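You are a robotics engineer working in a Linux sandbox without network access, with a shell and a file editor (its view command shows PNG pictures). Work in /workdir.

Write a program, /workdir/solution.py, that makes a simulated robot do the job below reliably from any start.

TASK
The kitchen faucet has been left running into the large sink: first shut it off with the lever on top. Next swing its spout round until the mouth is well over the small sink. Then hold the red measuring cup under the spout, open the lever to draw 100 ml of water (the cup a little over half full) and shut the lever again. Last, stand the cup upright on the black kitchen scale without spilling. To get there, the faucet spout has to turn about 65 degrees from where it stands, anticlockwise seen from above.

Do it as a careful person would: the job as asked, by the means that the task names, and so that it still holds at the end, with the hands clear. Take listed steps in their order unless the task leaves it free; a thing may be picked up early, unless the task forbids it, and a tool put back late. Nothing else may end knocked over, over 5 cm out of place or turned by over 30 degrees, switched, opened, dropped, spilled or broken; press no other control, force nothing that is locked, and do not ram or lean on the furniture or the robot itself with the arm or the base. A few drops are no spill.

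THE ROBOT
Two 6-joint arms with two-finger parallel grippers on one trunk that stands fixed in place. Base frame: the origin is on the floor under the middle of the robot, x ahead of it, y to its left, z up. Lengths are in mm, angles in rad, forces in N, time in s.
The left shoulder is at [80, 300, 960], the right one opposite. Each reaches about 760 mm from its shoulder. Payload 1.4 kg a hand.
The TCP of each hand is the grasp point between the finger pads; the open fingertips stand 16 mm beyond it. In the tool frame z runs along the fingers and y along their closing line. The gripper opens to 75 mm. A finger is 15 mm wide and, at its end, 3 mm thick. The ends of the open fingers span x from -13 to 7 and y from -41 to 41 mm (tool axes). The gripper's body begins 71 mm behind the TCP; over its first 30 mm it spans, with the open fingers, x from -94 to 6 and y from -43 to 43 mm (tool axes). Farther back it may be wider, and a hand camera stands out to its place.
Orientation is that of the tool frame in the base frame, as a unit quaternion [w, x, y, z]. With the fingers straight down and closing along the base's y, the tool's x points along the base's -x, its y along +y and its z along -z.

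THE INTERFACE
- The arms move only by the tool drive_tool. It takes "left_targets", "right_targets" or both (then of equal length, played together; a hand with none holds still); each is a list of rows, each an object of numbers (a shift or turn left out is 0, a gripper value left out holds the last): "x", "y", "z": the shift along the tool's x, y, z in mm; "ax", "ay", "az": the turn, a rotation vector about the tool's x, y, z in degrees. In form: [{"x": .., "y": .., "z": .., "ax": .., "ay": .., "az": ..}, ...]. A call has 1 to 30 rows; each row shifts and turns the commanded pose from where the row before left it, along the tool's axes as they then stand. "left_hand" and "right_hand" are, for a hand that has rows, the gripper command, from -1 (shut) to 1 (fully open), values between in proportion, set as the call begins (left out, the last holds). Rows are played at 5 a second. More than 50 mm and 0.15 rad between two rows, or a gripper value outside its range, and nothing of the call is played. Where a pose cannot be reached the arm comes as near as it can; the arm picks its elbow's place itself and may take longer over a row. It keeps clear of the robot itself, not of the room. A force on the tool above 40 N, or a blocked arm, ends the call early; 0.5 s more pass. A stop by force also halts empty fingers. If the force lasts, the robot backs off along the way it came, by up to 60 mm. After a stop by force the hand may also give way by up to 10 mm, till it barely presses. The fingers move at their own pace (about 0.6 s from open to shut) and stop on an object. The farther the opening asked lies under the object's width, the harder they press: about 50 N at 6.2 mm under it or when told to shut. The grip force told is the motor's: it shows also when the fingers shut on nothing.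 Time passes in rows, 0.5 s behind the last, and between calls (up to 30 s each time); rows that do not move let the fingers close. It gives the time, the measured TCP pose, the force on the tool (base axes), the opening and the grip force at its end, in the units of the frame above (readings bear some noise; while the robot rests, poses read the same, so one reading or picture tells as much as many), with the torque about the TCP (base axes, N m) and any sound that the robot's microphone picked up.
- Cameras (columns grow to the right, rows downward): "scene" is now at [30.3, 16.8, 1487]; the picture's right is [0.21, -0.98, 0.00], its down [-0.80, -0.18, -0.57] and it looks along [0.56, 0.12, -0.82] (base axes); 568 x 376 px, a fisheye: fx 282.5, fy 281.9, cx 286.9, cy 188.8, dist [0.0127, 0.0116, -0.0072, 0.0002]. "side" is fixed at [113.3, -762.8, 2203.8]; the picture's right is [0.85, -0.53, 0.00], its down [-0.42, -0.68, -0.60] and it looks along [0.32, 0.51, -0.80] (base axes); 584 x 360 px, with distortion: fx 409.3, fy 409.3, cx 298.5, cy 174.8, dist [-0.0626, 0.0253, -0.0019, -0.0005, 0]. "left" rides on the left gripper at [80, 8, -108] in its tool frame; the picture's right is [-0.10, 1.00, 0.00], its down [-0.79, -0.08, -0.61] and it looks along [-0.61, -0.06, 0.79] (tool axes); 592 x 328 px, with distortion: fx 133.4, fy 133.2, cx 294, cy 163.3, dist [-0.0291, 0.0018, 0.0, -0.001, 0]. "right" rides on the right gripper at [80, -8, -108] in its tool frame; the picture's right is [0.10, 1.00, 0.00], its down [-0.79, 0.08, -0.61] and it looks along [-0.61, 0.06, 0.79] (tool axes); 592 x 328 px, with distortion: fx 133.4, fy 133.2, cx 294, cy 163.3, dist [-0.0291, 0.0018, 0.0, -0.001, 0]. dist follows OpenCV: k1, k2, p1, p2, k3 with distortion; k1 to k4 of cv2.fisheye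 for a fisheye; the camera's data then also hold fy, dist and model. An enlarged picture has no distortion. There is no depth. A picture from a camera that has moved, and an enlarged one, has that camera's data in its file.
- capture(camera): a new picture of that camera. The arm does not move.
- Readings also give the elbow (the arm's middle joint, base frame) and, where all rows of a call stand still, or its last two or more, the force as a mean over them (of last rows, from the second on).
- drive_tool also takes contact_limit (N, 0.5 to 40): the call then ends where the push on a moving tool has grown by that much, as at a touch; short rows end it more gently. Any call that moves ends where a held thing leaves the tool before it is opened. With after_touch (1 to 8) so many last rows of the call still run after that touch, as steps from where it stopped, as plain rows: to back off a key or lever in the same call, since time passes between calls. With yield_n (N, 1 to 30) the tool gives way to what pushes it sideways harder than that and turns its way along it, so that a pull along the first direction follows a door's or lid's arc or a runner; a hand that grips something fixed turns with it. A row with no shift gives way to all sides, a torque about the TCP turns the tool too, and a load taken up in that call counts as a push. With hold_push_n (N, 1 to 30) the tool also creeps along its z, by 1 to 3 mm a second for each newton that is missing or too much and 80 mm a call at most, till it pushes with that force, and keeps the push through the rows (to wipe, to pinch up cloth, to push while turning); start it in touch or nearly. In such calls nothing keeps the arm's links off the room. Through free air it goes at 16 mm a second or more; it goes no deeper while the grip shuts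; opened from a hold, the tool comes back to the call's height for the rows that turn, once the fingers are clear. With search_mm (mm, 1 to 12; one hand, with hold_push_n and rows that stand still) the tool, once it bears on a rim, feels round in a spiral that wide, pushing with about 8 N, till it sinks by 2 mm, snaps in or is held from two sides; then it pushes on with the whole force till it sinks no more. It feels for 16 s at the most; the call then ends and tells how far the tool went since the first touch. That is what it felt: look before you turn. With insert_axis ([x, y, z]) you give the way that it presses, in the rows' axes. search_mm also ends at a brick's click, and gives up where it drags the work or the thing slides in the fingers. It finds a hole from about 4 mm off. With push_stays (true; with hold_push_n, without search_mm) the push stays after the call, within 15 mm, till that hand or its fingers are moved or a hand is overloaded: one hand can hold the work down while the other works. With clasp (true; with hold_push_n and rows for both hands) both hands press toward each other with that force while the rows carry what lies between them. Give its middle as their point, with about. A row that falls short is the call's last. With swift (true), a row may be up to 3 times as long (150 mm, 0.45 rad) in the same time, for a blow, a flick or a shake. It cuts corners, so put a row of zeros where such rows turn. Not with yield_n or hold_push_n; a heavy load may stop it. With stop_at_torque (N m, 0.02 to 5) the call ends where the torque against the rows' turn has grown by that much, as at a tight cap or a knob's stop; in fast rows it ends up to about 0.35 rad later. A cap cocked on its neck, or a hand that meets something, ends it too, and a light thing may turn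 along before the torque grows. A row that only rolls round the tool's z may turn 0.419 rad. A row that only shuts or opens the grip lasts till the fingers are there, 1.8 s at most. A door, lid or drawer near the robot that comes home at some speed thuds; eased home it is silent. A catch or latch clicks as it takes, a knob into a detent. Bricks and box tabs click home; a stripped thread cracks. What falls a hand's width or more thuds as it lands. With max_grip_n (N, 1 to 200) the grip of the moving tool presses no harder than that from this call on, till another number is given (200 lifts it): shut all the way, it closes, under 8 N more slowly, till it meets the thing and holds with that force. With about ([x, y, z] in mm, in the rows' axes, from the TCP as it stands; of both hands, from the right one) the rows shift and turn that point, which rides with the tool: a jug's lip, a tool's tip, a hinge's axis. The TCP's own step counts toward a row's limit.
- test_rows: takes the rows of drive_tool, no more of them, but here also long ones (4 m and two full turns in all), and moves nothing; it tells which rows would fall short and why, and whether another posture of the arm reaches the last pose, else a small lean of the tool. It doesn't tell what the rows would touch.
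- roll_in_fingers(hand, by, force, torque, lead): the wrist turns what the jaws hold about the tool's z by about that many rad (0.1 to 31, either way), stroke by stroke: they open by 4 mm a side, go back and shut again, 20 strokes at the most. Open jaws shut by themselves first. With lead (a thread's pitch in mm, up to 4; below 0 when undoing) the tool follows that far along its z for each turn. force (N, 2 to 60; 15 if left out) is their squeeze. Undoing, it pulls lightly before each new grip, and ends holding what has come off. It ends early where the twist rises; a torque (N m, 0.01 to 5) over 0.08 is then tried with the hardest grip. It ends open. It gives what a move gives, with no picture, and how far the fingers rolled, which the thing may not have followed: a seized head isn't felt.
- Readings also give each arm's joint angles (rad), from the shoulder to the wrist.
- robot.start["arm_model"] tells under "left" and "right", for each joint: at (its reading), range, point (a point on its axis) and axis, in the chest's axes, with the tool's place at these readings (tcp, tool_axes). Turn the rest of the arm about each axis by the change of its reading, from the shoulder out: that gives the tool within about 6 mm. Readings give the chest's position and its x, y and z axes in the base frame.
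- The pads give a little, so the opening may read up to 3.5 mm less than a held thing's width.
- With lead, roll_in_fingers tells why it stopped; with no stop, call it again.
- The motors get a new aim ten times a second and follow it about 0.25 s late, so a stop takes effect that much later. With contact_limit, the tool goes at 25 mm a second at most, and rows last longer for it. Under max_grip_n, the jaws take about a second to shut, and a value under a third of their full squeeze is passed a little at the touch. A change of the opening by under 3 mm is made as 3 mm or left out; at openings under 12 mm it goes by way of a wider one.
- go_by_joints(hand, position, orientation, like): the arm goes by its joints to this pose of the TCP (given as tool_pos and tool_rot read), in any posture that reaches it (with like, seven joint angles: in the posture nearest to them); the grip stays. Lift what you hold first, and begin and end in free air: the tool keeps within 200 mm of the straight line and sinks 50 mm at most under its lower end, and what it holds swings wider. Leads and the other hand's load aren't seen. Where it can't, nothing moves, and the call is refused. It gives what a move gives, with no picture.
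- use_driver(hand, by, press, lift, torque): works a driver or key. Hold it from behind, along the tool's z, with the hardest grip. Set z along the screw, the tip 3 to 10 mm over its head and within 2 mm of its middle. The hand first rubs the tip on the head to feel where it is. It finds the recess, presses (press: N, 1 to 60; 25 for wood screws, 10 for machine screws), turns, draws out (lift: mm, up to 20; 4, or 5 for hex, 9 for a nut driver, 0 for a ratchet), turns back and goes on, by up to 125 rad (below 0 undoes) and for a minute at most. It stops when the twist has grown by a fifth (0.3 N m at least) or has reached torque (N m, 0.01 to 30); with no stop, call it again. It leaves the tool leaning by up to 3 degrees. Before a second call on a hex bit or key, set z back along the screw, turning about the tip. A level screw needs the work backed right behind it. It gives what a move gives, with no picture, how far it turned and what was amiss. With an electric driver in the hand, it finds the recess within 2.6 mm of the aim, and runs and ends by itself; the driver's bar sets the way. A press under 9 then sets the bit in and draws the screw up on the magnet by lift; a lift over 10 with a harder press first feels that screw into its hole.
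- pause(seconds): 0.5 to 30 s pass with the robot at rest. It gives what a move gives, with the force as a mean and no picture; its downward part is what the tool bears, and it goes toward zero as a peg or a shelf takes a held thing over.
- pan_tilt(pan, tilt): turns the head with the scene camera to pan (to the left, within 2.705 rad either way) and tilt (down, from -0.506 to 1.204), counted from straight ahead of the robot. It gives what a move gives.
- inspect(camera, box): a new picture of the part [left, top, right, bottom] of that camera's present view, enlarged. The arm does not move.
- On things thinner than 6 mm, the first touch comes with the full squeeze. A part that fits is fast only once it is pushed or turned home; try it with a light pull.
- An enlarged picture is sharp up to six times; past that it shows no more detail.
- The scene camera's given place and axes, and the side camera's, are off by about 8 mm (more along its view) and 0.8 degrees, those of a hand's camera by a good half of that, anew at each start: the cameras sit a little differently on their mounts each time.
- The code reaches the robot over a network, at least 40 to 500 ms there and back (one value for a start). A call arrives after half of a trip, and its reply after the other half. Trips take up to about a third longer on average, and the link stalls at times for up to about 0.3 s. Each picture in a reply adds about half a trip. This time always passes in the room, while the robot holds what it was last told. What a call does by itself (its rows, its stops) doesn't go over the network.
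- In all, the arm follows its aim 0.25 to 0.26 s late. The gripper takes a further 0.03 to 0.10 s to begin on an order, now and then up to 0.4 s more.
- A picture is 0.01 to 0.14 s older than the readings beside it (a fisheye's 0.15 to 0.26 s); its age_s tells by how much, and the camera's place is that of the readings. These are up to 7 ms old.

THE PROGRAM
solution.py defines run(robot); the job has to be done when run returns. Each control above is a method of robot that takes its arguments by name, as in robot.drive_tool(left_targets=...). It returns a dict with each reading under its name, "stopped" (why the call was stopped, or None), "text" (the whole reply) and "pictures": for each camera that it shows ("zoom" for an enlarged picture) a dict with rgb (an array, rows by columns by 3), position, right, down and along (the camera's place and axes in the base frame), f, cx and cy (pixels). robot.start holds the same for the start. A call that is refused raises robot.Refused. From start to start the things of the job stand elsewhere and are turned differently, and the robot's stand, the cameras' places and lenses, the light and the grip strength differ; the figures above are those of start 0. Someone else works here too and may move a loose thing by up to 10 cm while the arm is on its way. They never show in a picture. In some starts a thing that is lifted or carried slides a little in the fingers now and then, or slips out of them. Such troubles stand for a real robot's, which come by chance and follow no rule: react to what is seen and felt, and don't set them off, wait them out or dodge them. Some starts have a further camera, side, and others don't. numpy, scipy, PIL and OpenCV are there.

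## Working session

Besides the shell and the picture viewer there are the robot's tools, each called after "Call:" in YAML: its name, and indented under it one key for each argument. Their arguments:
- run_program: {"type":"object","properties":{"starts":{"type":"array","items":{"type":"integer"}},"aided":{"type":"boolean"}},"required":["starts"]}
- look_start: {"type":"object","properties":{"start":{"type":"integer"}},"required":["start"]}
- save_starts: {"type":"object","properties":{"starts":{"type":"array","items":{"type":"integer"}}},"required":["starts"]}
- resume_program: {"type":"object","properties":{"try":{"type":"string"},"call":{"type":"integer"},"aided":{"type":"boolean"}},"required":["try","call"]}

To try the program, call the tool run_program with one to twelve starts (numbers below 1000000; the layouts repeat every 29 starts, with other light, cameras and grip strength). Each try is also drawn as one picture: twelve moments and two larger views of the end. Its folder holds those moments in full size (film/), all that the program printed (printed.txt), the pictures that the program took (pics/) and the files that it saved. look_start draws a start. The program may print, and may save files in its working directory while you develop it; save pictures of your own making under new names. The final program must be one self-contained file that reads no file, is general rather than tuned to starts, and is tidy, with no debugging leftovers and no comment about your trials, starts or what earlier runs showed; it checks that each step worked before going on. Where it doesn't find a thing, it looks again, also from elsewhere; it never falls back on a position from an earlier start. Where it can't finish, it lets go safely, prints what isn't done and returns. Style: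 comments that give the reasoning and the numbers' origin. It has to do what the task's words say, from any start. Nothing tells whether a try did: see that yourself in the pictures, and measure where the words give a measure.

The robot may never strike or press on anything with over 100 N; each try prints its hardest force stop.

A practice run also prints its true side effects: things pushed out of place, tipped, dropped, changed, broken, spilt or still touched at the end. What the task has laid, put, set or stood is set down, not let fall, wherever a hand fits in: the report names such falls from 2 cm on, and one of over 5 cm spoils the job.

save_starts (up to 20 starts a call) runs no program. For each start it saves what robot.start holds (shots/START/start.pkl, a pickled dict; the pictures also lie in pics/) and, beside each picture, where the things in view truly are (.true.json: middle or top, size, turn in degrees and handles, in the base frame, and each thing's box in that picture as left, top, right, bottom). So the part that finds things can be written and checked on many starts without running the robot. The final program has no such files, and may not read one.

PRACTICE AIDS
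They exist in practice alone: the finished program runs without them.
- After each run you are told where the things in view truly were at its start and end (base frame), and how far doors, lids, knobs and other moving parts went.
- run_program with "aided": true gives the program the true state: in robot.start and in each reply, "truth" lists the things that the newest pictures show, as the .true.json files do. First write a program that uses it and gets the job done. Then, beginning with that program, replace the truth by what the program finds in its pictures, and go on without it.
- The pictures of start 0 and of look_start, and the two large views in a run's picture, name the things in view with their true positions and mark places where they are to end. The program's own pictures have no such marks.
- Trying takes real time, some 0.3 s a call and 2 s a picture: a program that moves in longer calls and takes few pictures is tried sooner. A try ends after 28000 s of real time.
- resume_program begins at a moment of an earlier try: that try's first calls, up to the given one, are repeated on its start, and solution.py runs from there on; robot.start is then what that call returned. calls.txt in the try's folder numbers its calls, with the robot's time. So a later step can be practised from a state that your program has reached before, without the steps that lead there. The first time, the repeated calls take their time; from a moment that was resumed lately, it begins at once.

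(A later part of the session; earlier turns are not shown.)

```bash
cd /workdir && ls
```

```text
cal.pkl
dev.py
e1.py
e2.py
e3.py
e4.py
e5.py
e6.py
e7.py
e8.py
lib0.py
lib1.py
mk.sh
mont.py
pics
pr.sh
runs
shots
solution.py
start0
summ.py
tiles.py
v
```

```bash
cd /workdir && cat lib0.py && cat lib1.py && cat dev.py && cat mont.py && cat pr.sh mk.sh
```

```text
import numpy as np, cv2, pickle, time
from scipy.spatial.transform import Rotation as Rot
np.set_printoptions(precision=1,suppress=True,linewidth=200)
rad=np.radians
def Rx(a): return Rot.from_rotvec([a,0,0]).as_matrix()
def Ry(a): return Rot.from_rotvec([0,a,0]).as_matrix()
def Rz(a): return Rot.from_rotvec([0,0,a]).as_matrix()
LEVEL=np.array([[0,0,1.],[0,1,0],[-1,0,0]])
def hand_R(yaw,pitch,roll=0):
    return Rz(rad(yaw))@Ry(rad(pitch))@LEVEL@Rz(rad(roll))
def ypr(R):
    z=R[:,2]; yaw=np.arctan2(z[1],z[0]); p=np.arcsin(-z[2])
    M=(Rz(yaw)@Ry(p)@LEVEL).T@R
    return np.degrees([yaw,p,np.arctan2(M[1,0],M[0,0])])
def q2R(q): return Rot.from_quat([q[1],q[2],q[3],q[0]]).as_matrix()
def R2q(R):
    q=Rot.from_matrix(R).as_quat(); return [float(q[3]),float(q[0]),float(q[1]),float(q[2])]
def ik(side,p,R):
    y0=300 if side=='left' else -300
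    W=p-166.6*R[:,2]-43.4*R[:,0]
    q1=np.arctan2(W[1]-y0,W[0]-60)
    M=Rz(-q1)@R; z=M[:,2]
    yaw=np.arcsin(z[1]); pit=np.arctan2(-z[2],z[0])
    N=(Ry(pit)@Rz(yaw)@LEVEL).T@M; roll=np.arctan2(N[1,0],N[0,0])
    r=np.hypot(W[0]-60,W[1]-y0)-20-73.8*np.cos(pit); h=W[2]-960+73.8*np.sin(pit)
    d=np.hypot(r,h); a,b=264.,252.2
    el=np.arccos(np.clip((d*d-a*a-b*b)/(2*a*b),-1,1))
    up=np.arctan2(h,r)+np.arctan2(b*np.sin(el),a+b*np.cos(el))
    fore=el-up
    return dict(slack=a+b-d,q=np.array([q1,np.pi/2-up,el+0.24,pit-fore-0.243,yaw,roll]))
def fk(side,q):
    y0=300 if side=='left' else -300
    up=np.pi/2-q[1]; fore=q[2]-0.24-up; pit=q[3]+fore+0.243
    r=20+264*np.cos(up)+252.2*np.cos(fore)+73.8*np.cos(pit); h=264*np.sin(up)-252.2*np.sin(fore)-73.8*np.sin(pit)
    R=Rz(q[0])@Ry(pit)@Rz(q[4])@LEVEL@Rz(q[5])
    return np.array([60+r*np.cos(q[0]),y0+r*np.sin(q[0]),960+h])+166.6*R[:,2]+43.4*R[:,0],R
def project(p,P):
    d=np.asarray(P,float)-p['position']; x,y,z=d@p['right'],d@p['down'],d@p['along']
    m=p.get('model'); fy=p.get('fy',p['f'])
    if m=='fisheye':
        r=np.hypot(x,y); th=np.arctan2(r,z); k=p['dist']
        t=th*(1+k[0]*th**2+k[1]*th**4+k[2]*th**6+k[3]*th**8); x,y=t*x/r,t*y/r
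    else:
        x,y=x/z,y/z
        if m:
            k1,k2,p1,p2,k3=p['dist']; r2=x*x+y*y; g=1+k1*r2+k2*r2**2+k3*r2**3
            x,y=x*g+2*p1*x*y+p2*(r2+2*x*x),y*g+p1*(r2+2*y*y)+2*p2*x*y
    return np.stack([p['cx']+p['f']*x,p['cy']+fy*y],-1)
class Bot:
    V=False
    def __init__(s,robot):
        s.r=robot; s.last=dict(robot.start); s.pics=dict(robot.start.get('pictures',{})); s.T={}; s.E={h:(np.zeros(3),np.eye(3)) for h in("left","right")}
        s.note(robot.start)
        s.cmd={h:s.pose(h) for h in('left','right')}
    def note(s,r):
        s.last.update({k:v for k,v in r.items() if k!='pictures'})
        for k,v in r.get('pictures',{}).items(): s.pics[k]=v
        for t in r.get('truth',[]) or []: s.T[t['name']]=t
        return r
    def pose(s,h): return np.array(s.last[h+'_tool_pos'],float),q2R(s.last[h+'_tool_rot'])
    def path(s,h,p,R,step,turn,n,joint):
        p0,R0=s.cmd[h]; w=Rot.from_matrix(R0.T@R).as_rotvec()
        if joint:
            q0,q1=ik(h,p0,R0)['q'],ik(h,p,R)['q']; n=1
            while True:
                P=[(p0,R0)]+[fk(h,q0+(q1-q0)*i/n) for i in range(1,n)]+[(p,R)]
                if all(np.linalg.norm(a[0]-b[0])<=step and Rot.from_matrix(a[1].T@b[1]).magnitude()<=turn for a,b in zip(P,P[1:])): return P[1:]
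                n+=1
        n=n or int(max(1,np.ceil(np.linalg.norm(p-p0)/step),np.ceil(np.linalg.norm(w)/turn)))
        return [(p0+(p-p0)*i/n,R0@Rot.from_rotvec(w*i/n).as_matrix()) for i in range(1,n+1)]
    def play(s,h,P,grip=None,**kw):
        if grip is not None: kw[h+'_hand']=grip
        for i in range(0,len(P),30):
            Q=[s.cmd[h]]+P[i:i+30]
            rows=[dict(zip(('x','y','z','ax','ay','az'),map(float,[*(a[1].T@(b[0]-a[0])),*Rot.from_matrix(a[1].T@b[1]).as_rotvec(degrees=True)]))) for a,b in zip(Q,Q[1:])]
            r=s.note(s.r.drive_tool(**{h+'_targets':rows},**kw)); s.cmd[h]=Q[-1]
            short=[k+str(r[k]) for k in r if 'out of reach' in k]
            if r['stopped'] or short:
                print('STOP',r['stopped'],short); s.show(h); s.cmd[h]=s.pose(h); return r
        s.V and s.show(h)
        return r
    def move(s,h,p,R=None,step=40,turn=0.12,n=None,hold=0,joint=False,**kw):
        p=np.array(p,float); R=s.cmd[h][1] if R is None else R
        P=s.path(h,p,R,step,turn,n,joint)
        return s.play(h,P+[P[-1]]*hold,**kw)
    def go(s,h,p,R=None,**kw): return s.move(h,p,R,joint=True,**kw)
    def show(s,h):
        p,R=s.pose(h); c=s.cmd[h]
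        print('%.1f'%s.last['clock'],h,'cmd',c[0],ypr(c[1]),'err',p-c[0],ypr(R)-ypr(c[1]),'F',s.last[h+'_force'],'g',s.last[h+'_grip_width'],s.last[h+'_grasp_force'],'slack %.0f'%ik(h,*c)['slack'])
    def cap(s,cam): return s.note(s.r.capture(camera=cam))['pictures'][cam]
    def zoom(s,cam,P,half):
        if cam not in s.pics: s.cap(cam)
        p=s.pics[cam]; u,v=project(p,P); H,W=p['rgb'].shape[:2]; a=1 if cam=='scene' else W/H
        return s.box(cam,[max(0,int(u-half*a)),max(0,int(v-half)),min(W,int(u+half*a)),min(H,int(v+half))])
    def box(s,cam,b): return s.note(s.r.inspect(camera=cam,box=b))['pictures']['zoom']
def ready(b):
    for h,y in(('left',1),('right',-1)):
        p,R=b.cmd[h]
        if p[2]<980: b.move(h,[p[0],p[1],990])
        b.go(h,[330,y*460,1180],hand_R(y*30,35))
from scipy.optimize import least_squares
G0=np.array([124.,107.85,27,108.5,-501,22,107.85])   # wall x, pitch, wall y0, wall z1, counter y0, counter x0, counter pitch
def joints(G):
    wx,pt,wy,wz,cy,cx,cp=G; X=[];T=[]
    for k in range(-8,6):
        for z in np.r_[20:100:12,125:205:12]: X.append([wx,wy+pt*k,z]);T.append([0,0,1])
        for d in (18,36,54,72,90): X.append([wx,wy+pt*k+d,wz]);T.append([0,1,0])
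    for k in range(-4,7):
        y=cy+cp*k
        for x in (np.r_[-390:115:18] if k<=0 else (85,100,112)): X.append([x,y,0]);T.append([1,0,0])
    for k in range(-3,1):
        for y in np.r_[-900:-400:18]: X.append([cx+cp*k,y,0]);T.append([0,1,0])
    return np.array(X,float),np.array(T,float)
def moved(p,d):
    q=dict(p); R=Rot.from_rotvec(d[:3]).as_matrix()
    for k in('right','down','along'): q[k]=R@p[k]
    q['position']=p['position']+d[3:6]; return q
def gray(p): return np.log(cv2.cvtColor(p['rgb'],cv2.COLOR_RGB2GRAY).astype(np.float32)+12)
def profiles(p,X,T,reach):
    d=X-p['position']; dep=d@p['along']; ok=dep>0.35*np.linalg.norm(d,axis=1)
    uv=project(p,X); H,W=p['rgb'].shape[:2]
    ok&=(uv[:,0]>4)&(uv[:,0]<W-5)&(uv[:,1]>4)&(uv[:,1]<H-5)
    i=np.nonzero(ok)[0]; uv=uv[i]; t=project(p,X[i]+T[i])-uv; t/=np.linalg.norm(t,axis=1)[:,None]; n=t[:,::-1]*[1,-1]
    w=np.maximum(1.6,3.0*p['f']/dep[i]); s=np.arange(-reach,reach+.01,.5); g=gray(p)
    def at(o):
        a=0
        for e in(-2,-1,0,1,2):
            q=(uv[:,None]+(s[None]+o[:,None])[...,None]*n[:,None]+e*t[:,None]).astype(np.float32)
            a=a+cv2.remap(g,q[...,0],q[...,1],cv2.INTER_LINEAR,borderMode=cv2.BORDER_REPLICATE)
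        return a/5
    c=(at(0*w)*2+at(.3*w)+at(-.3*w))/4; l,r=at(-w),at(w)
    return i,uv,n,s,np.minimum(l,r)-c,(l+r)/2-c
def jac(p,X,n):
    uv=project(p,X); E=np.diag([1e-4]*3+[.05]*3)
    return np.stack([((project(moved(p,e),X)-uv)*n).sum(1)/e.sum() for e in E],1)
def coarse(p,X,T,ang):
    reach=int(p['f']*ang*1.6)+2
    i,uv,n,s,R,_=profiles(p,X,T,reach); J=jac(p,X[i],n)[:,:3]
    R=np.clip(R,0,.12); st=ang/10
    R=cv2.dilate(R,np.ones((1,2*int(p['f']*st*1.2)+1),np.uint8))
    g=np.arange(-10,11)*st; D=np.stack(np.meshgrid(g,g,g),-1).reshape(-1,3)
    k=np.clip(np.rint((D@J.T+reach)*2).astype(int),0,len(s)-1)
    sc=R[np.arange(len(i))[None],k].sum(1)
    return moved(p,np.r_[D[sc.argmax()],0,0,0])
def measure(p,X,T,reach):
    i,uv,n,s,R,S=profiles(p,X,T,reach)
    k=np.clip(R.argmax(1),2,len(s)-3); a=np.arange(len(i))
    k=k+np.argmax(np.stack([S[a,k-1],S[a,k],S[a,k+1]]),0)-1
    y0,y1,y2=S[a,k-1],S[a,k],S[a,k+1]; off=s[k]+.5*np.clip((y0-y2)/(2*(y0-2*y1+y2)-1e-9),-1,1)
    ok=(R.max(1)>.035)&(np.abs(off)<reach-1)
    return i[ok],(uv+off[:,None]*n)[ok],n[ok]
def localise(ps,X,T,ang,sig=(.06,12)):
    q=coarse(ps[0],X,T,ang)
    A=lambda p:np.stack([p['right'],p['down'],p['along']],1)
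    d=np.r_[Rot.from_matrix(A(q)@np.linalg.inv(A(ps[0]))).as_rotvec(),0,0,0]
    for reach in(.045,.03,.015,.01):
        M=[measure(moved(p,d),X,T,max(3,int(reach*p['f']))) for p in ps]
        f=lambda d:np.concatenate([((project(moved(p,d),X[i])-uv)*n).sum(1) for p,(i,uv,n) in zip(ps,M)]+[d[:3]/sig[0],d[3:]/sig[1]])
        r=least_squares(f,d,loss='cauchy',f_scale=max(.5,reach*ps[0]['f']/5),x_scale=[.003]*3+[1]*3); d=r.x
    return d,M,r.fun[:-6]

def fix(b,h,P,zoom=True):
    X,T=joints(G0); X=X+P; ps=[b.cap(h)]
    if zoom: H,W=ps[0]['rgb'].shape[:2]; ps.append(b.box(h,[W//4,0,3*W//4,H//2]))
    d,M,res=localise(ps,X,T,.12); p,R=b.pose(h); Q=Rot.from_rotvec(d[:3]).as_matrix(); c=ps[0]['position']
    pt=c+d[3:]+Q@(p-c); b.E[h]=(pt-p,R.T@Q@R)
    b.V and print('  fix',h,'true',pt-P,ypr(Q@R),'dp',pt-p,'n',len(res),'inl %.2f'%(np.abs(res)<.7).mean())
def true(b,h):
    p,R=b.pose(h); return p+b.E[h][0],R@b.E[h][1]
def reach(b,h,p,R,n=2,**kw):
    pr,Rr=p-b.E[h][0],R@b.E[h][1].T
    b.move(h,pr,Rr,**kw)
    for _ in range(n):
        e=pr-b.pose(h)[0]
        if np.linalg.norm(e)<1.5: break
        b.move(h,b.cmd[h][0]+e*.8,Rr,hold=1)
def lever_pt(a,s=0):
    v=np.array([-94.5+s*np.cos(rad(17.5)),0,55-s*np.sin(rad(17.5))]); return np.array([10,0,140])+Ry(rad(a))@v
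from lib0 import *
import json,glob,os
from mont import mont
def load(f):
    f=f.replace('.png',''); d=json.load(open(f+'.json'))
    d={k:(np.array(v,float) if isinstance(v,list) else v) for k,v in d.items()}
    d['rgb']=cv2.imread(f+'.png')[:,:,::-1].copy(); return d
def truth(s):
    T={}
    for f in glob.glob(f'shots/{s%29}/pics/*.true.json'):
        for t in json.load(open(f))['things']:
            if t['name']=='measuring cup' and t['yaw']==0: continue
            T[t['name']]=t
    return T
def rect(p,o,ex,ey,w,h,res=1.):
    u,v=np.meshgrid(np.arange(w)*res,np.arange(h)*res)
    P=np.array(o,float)+u[...,None]*np.array(ex,float)+v[...,None]*np.array(ey,float)
    uv=project(p,P).astype(np.float32)
    return cv2.remap(p['rgb'],uv[...,0],uv[...,1],cv2.INTER_LINEAR)
def last(): return sorted(glob.glob('runs/*'))[-1]
def grid(im,u0,du,v0,dv,res,step=20):
    im=im[:,:,::-1].copy(); h,w=im.shape[:2]; o=im.copy()
    for u in range(-1000,1000,step):
        x=int(round((u-u0)/du/res))
        if 0<=x<w: cv2.line(o,(x,0),(x,h),(0,0,255) if u==0 else (255,120,0)); cv2.putText(im,str(u),(x-10,h-4),0,.35,(0,0,255)); cv2.putText(o,str(u),(x-10,h-4),0,.35,(0,0,255))
    for v in range(-1000,1500,step):
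        y=int(round((v-v0)/dv/res))
        if 0<=y<h: cv2.line(o,(0,y),(w,y),(255,120,0)); cv2.putText(im,str(v),(0,y+3),0,.35,(0,0,255)); cv2.putText(o,str(v),(0,y+3),0,.35,(0,0,255))
    return cv2.addWeighted(im,.65,o,.35,0)
import sys,cv2,numpy as np
def mont(files,out,cols=3,scale=1.0,labels=None):
    ims=[cv2.imread(f) if isinstance(f,str) else f for f in files]
    ims=[cv2.resize(i,None,fx=scale,fy=scale,interpolation=cv2.INTER_AREA if scale<1 else cv2.INTER_CUBIC) for i in ims]
    h=max(i.shape[0] for i in ims);w=max(i.shape[1] for i in ims)
    rows=(len(ims)+cols-1)//cols
    M=np.zeros((rows*h,cols*w,3),np.uint8)
    for k,i in enumerate(ims):
        r,c=divmod(k,cols);M[r*h:r*h+i.shape[0],c*w:c*w+i.shape[1]]=i
        t=labels[k] if labels else (files[k] if isinstance(files[k],str) else str(k))
        cv2.putText(M,t[-34:],(c*w+3,r*h+14),0,0.45,(0,0,0),3);cv2.putText(M,t[-34:],(c*w+3,r*h+14),0,0.45,(0,255,255),1)
    cv2.imwrite(out,M)
if __name__=='__main__':
    mont(sys.argv[4:],sys.argv[1],int(sys.argv[2]),float(sys.argv[3]))
R=${1:-$(ls -d runs/* | tail -1)}; cat $R/printed.txt | sed 's/  */ /g' | cut -c1-220; ls $R/pics/*.png | xargs -n1 basename | sed 's/.png//' | tr '\n' ' '; tail -1 $R/calls.txt
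#!/bin/bash
cat lib0.py lib1.py $1 > solution.py
cat >> solution.py <<'X'
_run=run
def run(robot):
    _run(robot); pass
X
```

```bash
cd /workdir && python3 mont.py v/a.png 2 1.2 start0/pics/000_scene.png start0/pics/000_side.png start0/pics/000_left.png start0/pics/000_right.png && for e in e3 e4 e5 e6; do echo "#### $e"; cat $e.py; done; ls runs; ls shots/0/pics
```

```text
#### e3
def run(robot):
    b=Bot(robot); ready(b)
    P=np.array(b.T['faucet spout']['pivot'])
    b.note(robot.pan_tilt(pan=float(np.arctan2(P[1]-150,P[0])),tilt=0.7))
    def ang(): 
        b.cap('left'); return b.T['faucet lever']['now'],b.T['faucet spout']['now']
    b.go('left',P+[-220,0,240],hand_R(0,-5),grip=0.3)
    fix(b,'left',P)
    reach(b,'left',P+lever_pt(20,8)+[-45,0,0],hand_R(0,-5)); fix(b,'left',P)
    reach(b,'left',P+lever_pt(20,10),hand_R(0,-5)); fix(b,'left',P); print(lever_pt(20,10))
    b.zoom('side',P+[-60,0,200],25)
    b.move('left',b.cmd['left'][0],hold=3,grip=-1); fix(b,'left',P); print(b.T['faucet lever']['now'])
    p0,R0=b.cmd['left']
    for a in (16,12,8,4,0,-4,-8,-12,-16):
        b.move('left',p0+lever_pt(a,10)-lever_pt(20,10),R0@Ry(rad(max(a,0)-20)*.5),n=2)
        fix(b,'left',P,False); print(a,'lever',b.T['faucet lever']['now'],lever_pt(b.T['faucet lever']['now'],10))
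        if a in(8,4,0,-4,-8): b.zoom('side',P+[-150,50,120],50)
        if b.T['faucet lever']['now']<=0: break
    for a in (0,4,8,12,16,20,10,0,-8,-12):
        b.move('left',p0+lever_pt(a,10)-lever_pt(20,10),R0@Ry(rad(max(a,0)-20)*.5),n=2)
        fix(b,'left',P,False); print(a,'lever',b.T['faucet lever']['now'],lever_pt(b.T['faucet lever']['now'],10))
#### e4
def sp(a,r,z): return np.array([-r*np.cos(rad(a)),-r*np.sin(rad(a)),z])
def run(robot):
    b=Bot(robot); P=np.array([845,250,910.]); C=np.array([582,-193,910.])
    b.move('left',b.cmd['left'][0],hold=3,grip=0.3)
    b.move('left',b.cmd['left'][0]+[-60,0,10]); fix(b,'left',P); print('lever',b.T['faucet lever']['now'])
    b.move('left',P+[-200,40,250],hand_R(0,10))
    b.move('left',P+sp(-36,200,210),hand_R(5,25),grip=-1); fix(b,'left',P)
    reach(b,'left',P+sp(-36,195,150),hand_R(5,25)); b.V=True; fix(b,'left',P)
    b.zoom('side',P+[-170,50,130],40)
    off=b.cmd['left'][0]-(P+sp(-36,195,150)); R0=b.cmd['left'][1]
    for a0,a1 in((-36,-20),(-20,0),(0,20),(20,34)):
        b.play('left',[(P+sp(a,195,150)+off,Rz(rad(-(a+36)*.25))@R0) for a in np.linspace(a0,a1,6)[1:]])
        fix(b,'left',P,False); print(a1,'spout',b.T['faucet spout']['now'])
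    b.zoom('side',P+[-170,-100,130],40); b.V=False
    b.move('left',b.cmd['left'][0]+[-25,35,10]); b.move('left',P+[-250,0,250],hand_R(0,0),grip=.3)
    fix(b,'left',P); print('spout',b.T['faucet spout']['now'])
    b.cap('scene'); b.zoom('scene',P+[-100,-80,100],60)
    yaw=np.degrees(np.arctan2(C[1]+300,C[0]-60)); R=hand_R(yaw,28); f=np.array([np.cos(rad(yaw)),np.sin(rad(yaw)),0])
    b.go('right',C-f*110+[0,0,130],R); fix(b,'right',P)
    reach(b,'right',C-f*70+[0,0,70],R); b.V=True; fix(b,'right',P); b.V=False
    reach(b,'right',C-f*35+[0,0,58],R); b.V=True; fix(b,'right',P); b.V=False
    reach(b,'right',C+f*0+[0,0,55],R); b.V=True; fix(b,'right',P); print(C-P)
    b.zoom('side',C+[-40,0,50],35)
    b.move('right',b.cmd['right'][0],hold=6,grip=-1,max_grip_n=20); fix(b,'right',P)
    b.zoom('side',C+[-40,0,50],35); print(b.T['measuring cup'])
    b.move('right',b.cmd['right'][0]+[0,0,50]); r=b.note(robot.capture(camera='scene')); print([t for t in r['truth'] if 'cup' in t['name']])
#### e5
def sp(a,r,z): return np.array([-r*np.cos(rad(a)),-r*np.sin(rad(a)),z])
def run(robot):
    b=Bot(robot) if 'left_tool_pos' in robot.start else None
    if b is None:
        robot.start.update(robot.pause(seconds=0.5)); b=Bot(robot)
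    P=np.array([845,250,910.]); N=P+sp(43.6,230,108)
    yaw=np.degrees(np.arctan2(N[1]+300,N[0]-60)); R=hand_R(yaw,18); f=np.array([np.cos(rad(yaw)),np.sin(rad(yaw)),0])
    b.go('right',N-f*130+[0,0,0],hand_R(yaw,24)); fix(b,'right',P)
    b.move('right',N-f*90+[0,0,-60],R); fix(b,'right',P)
    reach(b,'right',N+[0,0,-62],R); b.V=True; fix(b,'right',P); b.show('right'); b.V=False
    b.cap('scene'); b.zoom('scene',N+[0,0,-40],22)
    reach(b,'left',P+lever_pt(0,10)+[-45,0,0],hand_R(0,-10)); fix(b,'left',P)
    reach(b,'left',P+lever_pt(0,10),hand_R(0,-10)); b.V=True; fix(b,'left',P); print(lever_pt(0,10))
    b.move('left',b.cmd['left'][0],hold=3,grip=-1); fix(b,'left',P); print(b.T['faucet lever']['now'])
    b.cap('scene')
    p0,R0=b.cmd['left']
    for a in (6,9,11,13):
        b.move('left',p0+lever_pt(a,10)-lever_pt(0,10),R0@Ry(rad(a)*.5),n=2); b.cap('left'); print('lever',b.T['faucet lever']['now'])
        if b.T['faucet lever']['now']>7: break
    for i in range(11):
        b.zoom('scene',N+[0,0,-45],18); b.note(robot.pause(seconds=1.5)); print(b.last['clock'],end=' ')
    b.move('left',p0+lever_pt(-5,10)-lever_pt(0,10),R0,n=2); b.cap('left'); print('lever',b.T['faucet lever']['now'])
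    r=robot.pause(seconds=1); print([k for k in r])
    b.zoom('scene',N+[0,0,-45],18); b.zoom('side',N+[0,0,-45],18); b.cap('right')
#### e6
def sp(a,r,z): return np.array([-r*np.cos(rad(a)),-r*np.sin(rad(a)),z])
def run(robot):
    robot.start.update(robot.pause(seconds=0.5)); b=Bot(robot)
    P=np.array([845,250,910.]); N=P+sp(45,230,0)
    b.cmd['right']=(np.array([681.9,89,940.6]),hand_R(32.4,17.4,-.8)); b.cmd['left']=(np.array([777.1,251.8,1105.5]),hand_R(-2.1,-11.6,-.5))
    yaw=32.; R=hand_R(yaw,14); f=np.array([np.cos(rad(yaw)),np.sin(rad(yaw)),0]); H=N+[0,0,12]-f*3
    b.move('right',H,R); b.V=True; fix(b,'right',P); b.V=False; b.zoom('side',N+[0,0,60],30)
    p0,R0=b.cmd['left']; L=lambda a:(p0+lever_pt(a,10)-lever_pt(0,10),R0@Ry(rad(max(a,0))*.5))
    b.play('left',[L(-4)])
    V=np.array([470,-20,1020.])
    for k in range(4):
        b.move('right',H-f*70+[0,0,30],R); b.go('right',H-f*130+[0,0,130],hand_R(yaw+10,26)); b.go('right',V,hand_R(95,28)); 
        b.cap('scene'); b.zoom('scene',V+[0,0,0],24); b.zoom('side',V,20)
        if k==3: break
        b.go('right',H-f*130+[0,0,130],hand_R(yaw+10,26)); b.go('right',H-f*70+[0,0,20],R); b.move('right',H,R)
        b.play('left',[L(4),L(10)]+[L(10)]*4); t0=b.last['clock']; b.cap('left'); print('lever',b.T['faucet lever']['now'],t0)
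        b.zoom('right',N+[0,0,70],20)
        b.play('left',[L(3),L(-4)]); b.cap('left'); print('lever',b.T['faucet lever']['now'],b.last['clock'])
    S=np.array([618,-456,928.]); R=hand_R(-15,28)
    b.go('right',S+[0,0,110],R); b.move('right',S+[0,0,52],R); b.move('right',S+[0,0,52],R,hold=4,grip=1); b.move('right',S+[-80,20,100],R)
    b.go('right',[330,-460,1180],hand_R(-30,35)); b.note(robot.pan_tilt(pan=-.6,tilt=.8)); b.cap('scene'); b.zoom('scene',S+[-30,0,20],40)
003_start0
004_start1
005_start1
006_start2
006_start24
006_start53
006_start7
007_start0
008_start0
009_start0
010_start0
011_start15
011_start18
011_start27
011_start3
012_start4
012_start7
000_left.json
000_left.png
000_left.true.json
000_right.json
000_right.png
000_right.true.json
000_scene.json
000_scene.png
000_scene.true.json
000_side.json
000_side.png
000_side.true.json
```

View /workdir/v/a.png

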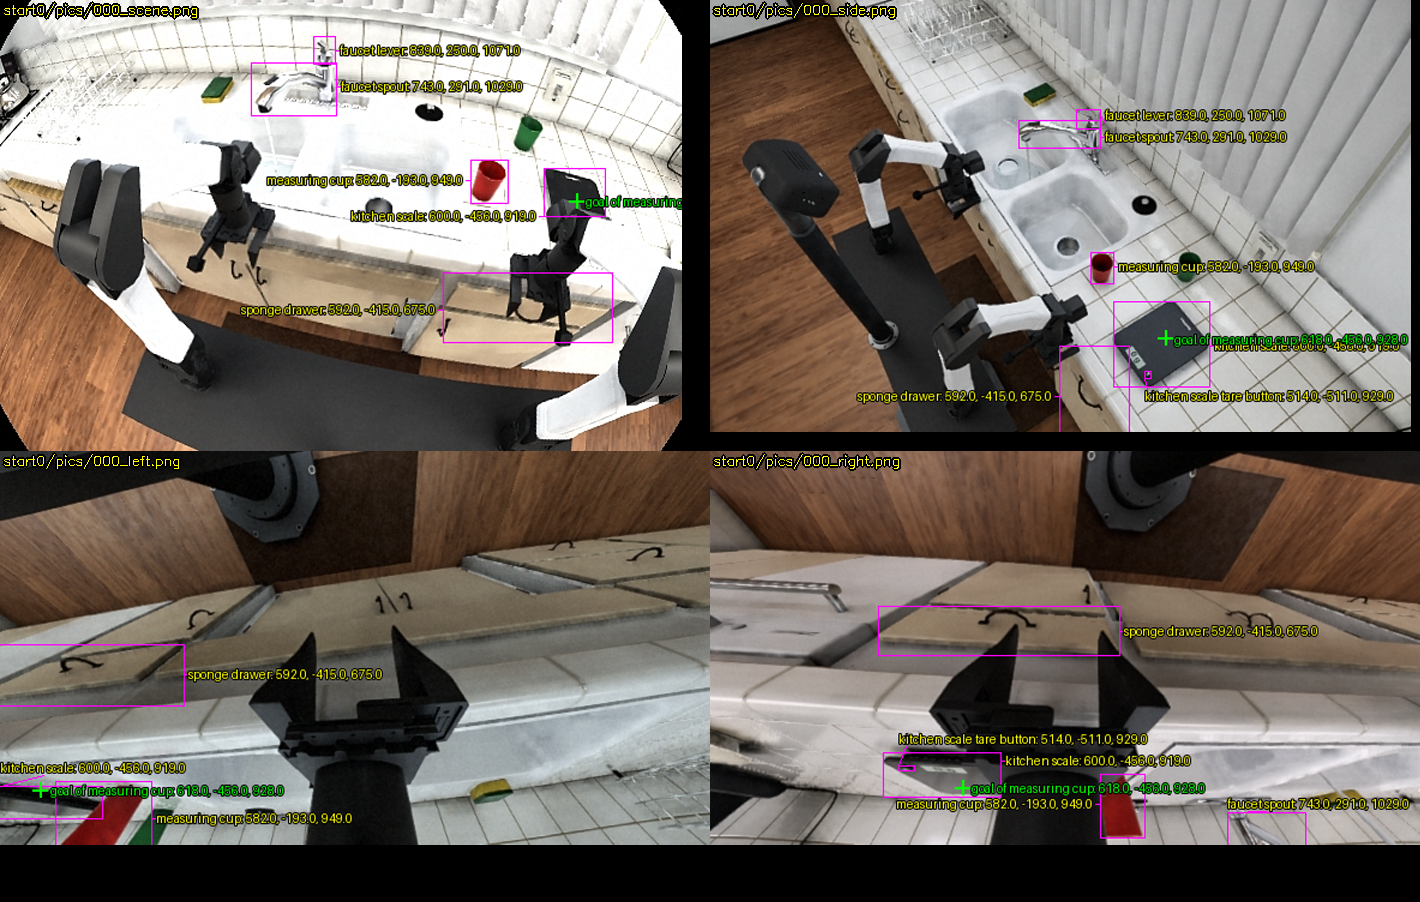

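```bash
cd /workdir && for r in 007_start0 008_start0 009_start0 010_start0 011_start3; do echo $r; ls runs/$r/pics/*.png | xargs -n1 basename | sed 's/.png//' | tr '\n' ' '; echo; done; cat shots/0/pics/000_scene.true.json | head -c 2500; cat runs/010_start0/calls.txt | tail -5
```

```text
007_start0
000_left 000_right 000_scene 000_side 009_left 010_zoom 013_left 014_zoom 019_left 020_zoom 021_zoom 023_left 024_zoom 027_left 029_left 031_left 032_zoom 034_left 035_zoom 038_left 039_zoom 041_left 042_zoom 044_left 045_zoom 047_left 050_left 052_left 054_left 056_left 059_left 061_left 063_left 065_left 068_left 
008_start0
069_left 072_left 073_zoom 077_left 078_zoom 083_left 084_zoom 085_side 086_zoom 088_left 090_left 093_left 095_left 096_zoom 100_left 101_zoom 102_scene 103_zoom 105_right 106_zoom 111_right 112_zoom 115_right 116_zoom 120_right 121_zoom 122_zoom 124_right 125_zoom 127_zoom 129_scene 
009_start0
131_scene 133_right 134_zoom 136_right 137_zoom 142_right 143_zoom 144_scene 145_zoom 149_left 150_zoom 155_left 156_zoom 158_left 159_zoom 160_scene 162_left 164_left 166_left 167_zoom 170_zoom 172_zoom 174_zoom 177_zoom 179_zoom 181_zoom 184_zoom 186_zoom 188_zoom 191_zoom 194_left 196_zoom 197_side 198_zoom 199_right 
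010_start0
163_scene 166_right 167_zoom 168_side 169_zoom 175_scene 176_zoom 177_zoom 183_left 184_zoom 186_left 191_scene 192_zoom 193_zoom 199_left 200_zoom 202_left 206_scene 207_zoom 208_zoom 214_left 215_zoom 217_left 221_scene 222_zoom 223_zoom 231_scene 232_zoom 
011_start3
000_left 000_right 000_scene 000_side 002_left 003_zoom 006_right 007_zoom 009_scene 010_zoom 011_zoom 012_scene 013_zoom 014_zoom 
{"time_s": 0.0, "things": [{"name": "faucet lever", "centre": [839.0, 250.0, 1071.0], "handles": [[801.0, 250.0, 1122.0]], "moves": "turns", "axis": [0.0, 1.0, 0.0], "pivot": [855.0, 250.0, 1050.0], "now": 20.0, "shut_open": [0.0, 32.0], "box": [261, 30, 279, 53]}, {"name": "faucet spout", "centre": [743.0, 291.0, 1029.0], "handles": [[706.0, 306.0, 1060.0]], "moves": "turns", "axis": [0.0, 0.0, 1.0], "pivot": [845.0, 250.0, 910.0], "now": -22.0, "shut_open": [-22.0, 62.0], "box": [209, 52, 280, 96]}, {"name": "measuring cup", "centre": [582.0, -193.0, 949.0], "size": [66.0, 63.0, 78.0], "yaw": -49.0, "tilt": 0, "foot_top_z": [910.0, 988.0], "box": [392, 133, 423, 169]}, {"name": "kitchen scale pan", "top": [618.0, -456.0, 928.0], "size": [146.0, 140.0], "yaw": -90.0}, {"name": "kitchen scale tare button", "centre": [514.0, -511.0, 929.0], "handles": [[514.0, -511.0, 931.0]], "moves": "slides", "axis": [0.0, 0.0, -1.0], "now": -0.0, "shut_open": [0.0, 2.0]}, {"name": "kitchen scale", "centre": [600.0, -456.0, 919.0], "size": [170.0, 220.0, 18.0], "yaw": -90.0, "tilt": 0, "foot_top_z": [910.0, 928.0], "box": [453, 140, 504, 180]}, {"name": "sponge drawer", "centre": [592.0, -415.0, 675.0], "handles": [[379.0, -415.0, 690.0]], "moves": "slides", "axis": [-1.0, 0.0, 0.0], "now": 0.0, "shut_open": [0.0, 390.0], "box": [369, 227, 510, 285]}]}199 170.3 s drive_tool
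200 172.3 s drive_tool
201 174.0 s pan_tilt
202 174.1 s capture
203 174.3 s inspect
```

```bash
cd /workdir && python3 mont.py v/a.png 3 0.85 runs/007_start0/pics/013_left.png runs/007_start0/pics/023_left.png runs/008_start0/pics/100_left.png runs/008_start0/pics/105_right.png runs/008_start0/pics/115_right.png runs/008_start0/pics/124_right.png runs/010_start0/pics/166_right.png runs/010_start0/pics/184_zoom.png runs/009_start0/pics/144_scene.png && python3 mont.py v/b.png 4 0.62 runs/010_start0/pics/176_zoom.png runs/010_start0/pics/192_zoom.png runs/010_start0/pics/207_zoom.png runs/010_start0/pics/232_zoom.png runs/011_start3/pics/010_zoom.png runs/011_start3/pics/011_zoom.png runs/011_start3/pics/013_zoom.png runs/011_start3/pics/014_zoom.png
```

```text
(no output)
```

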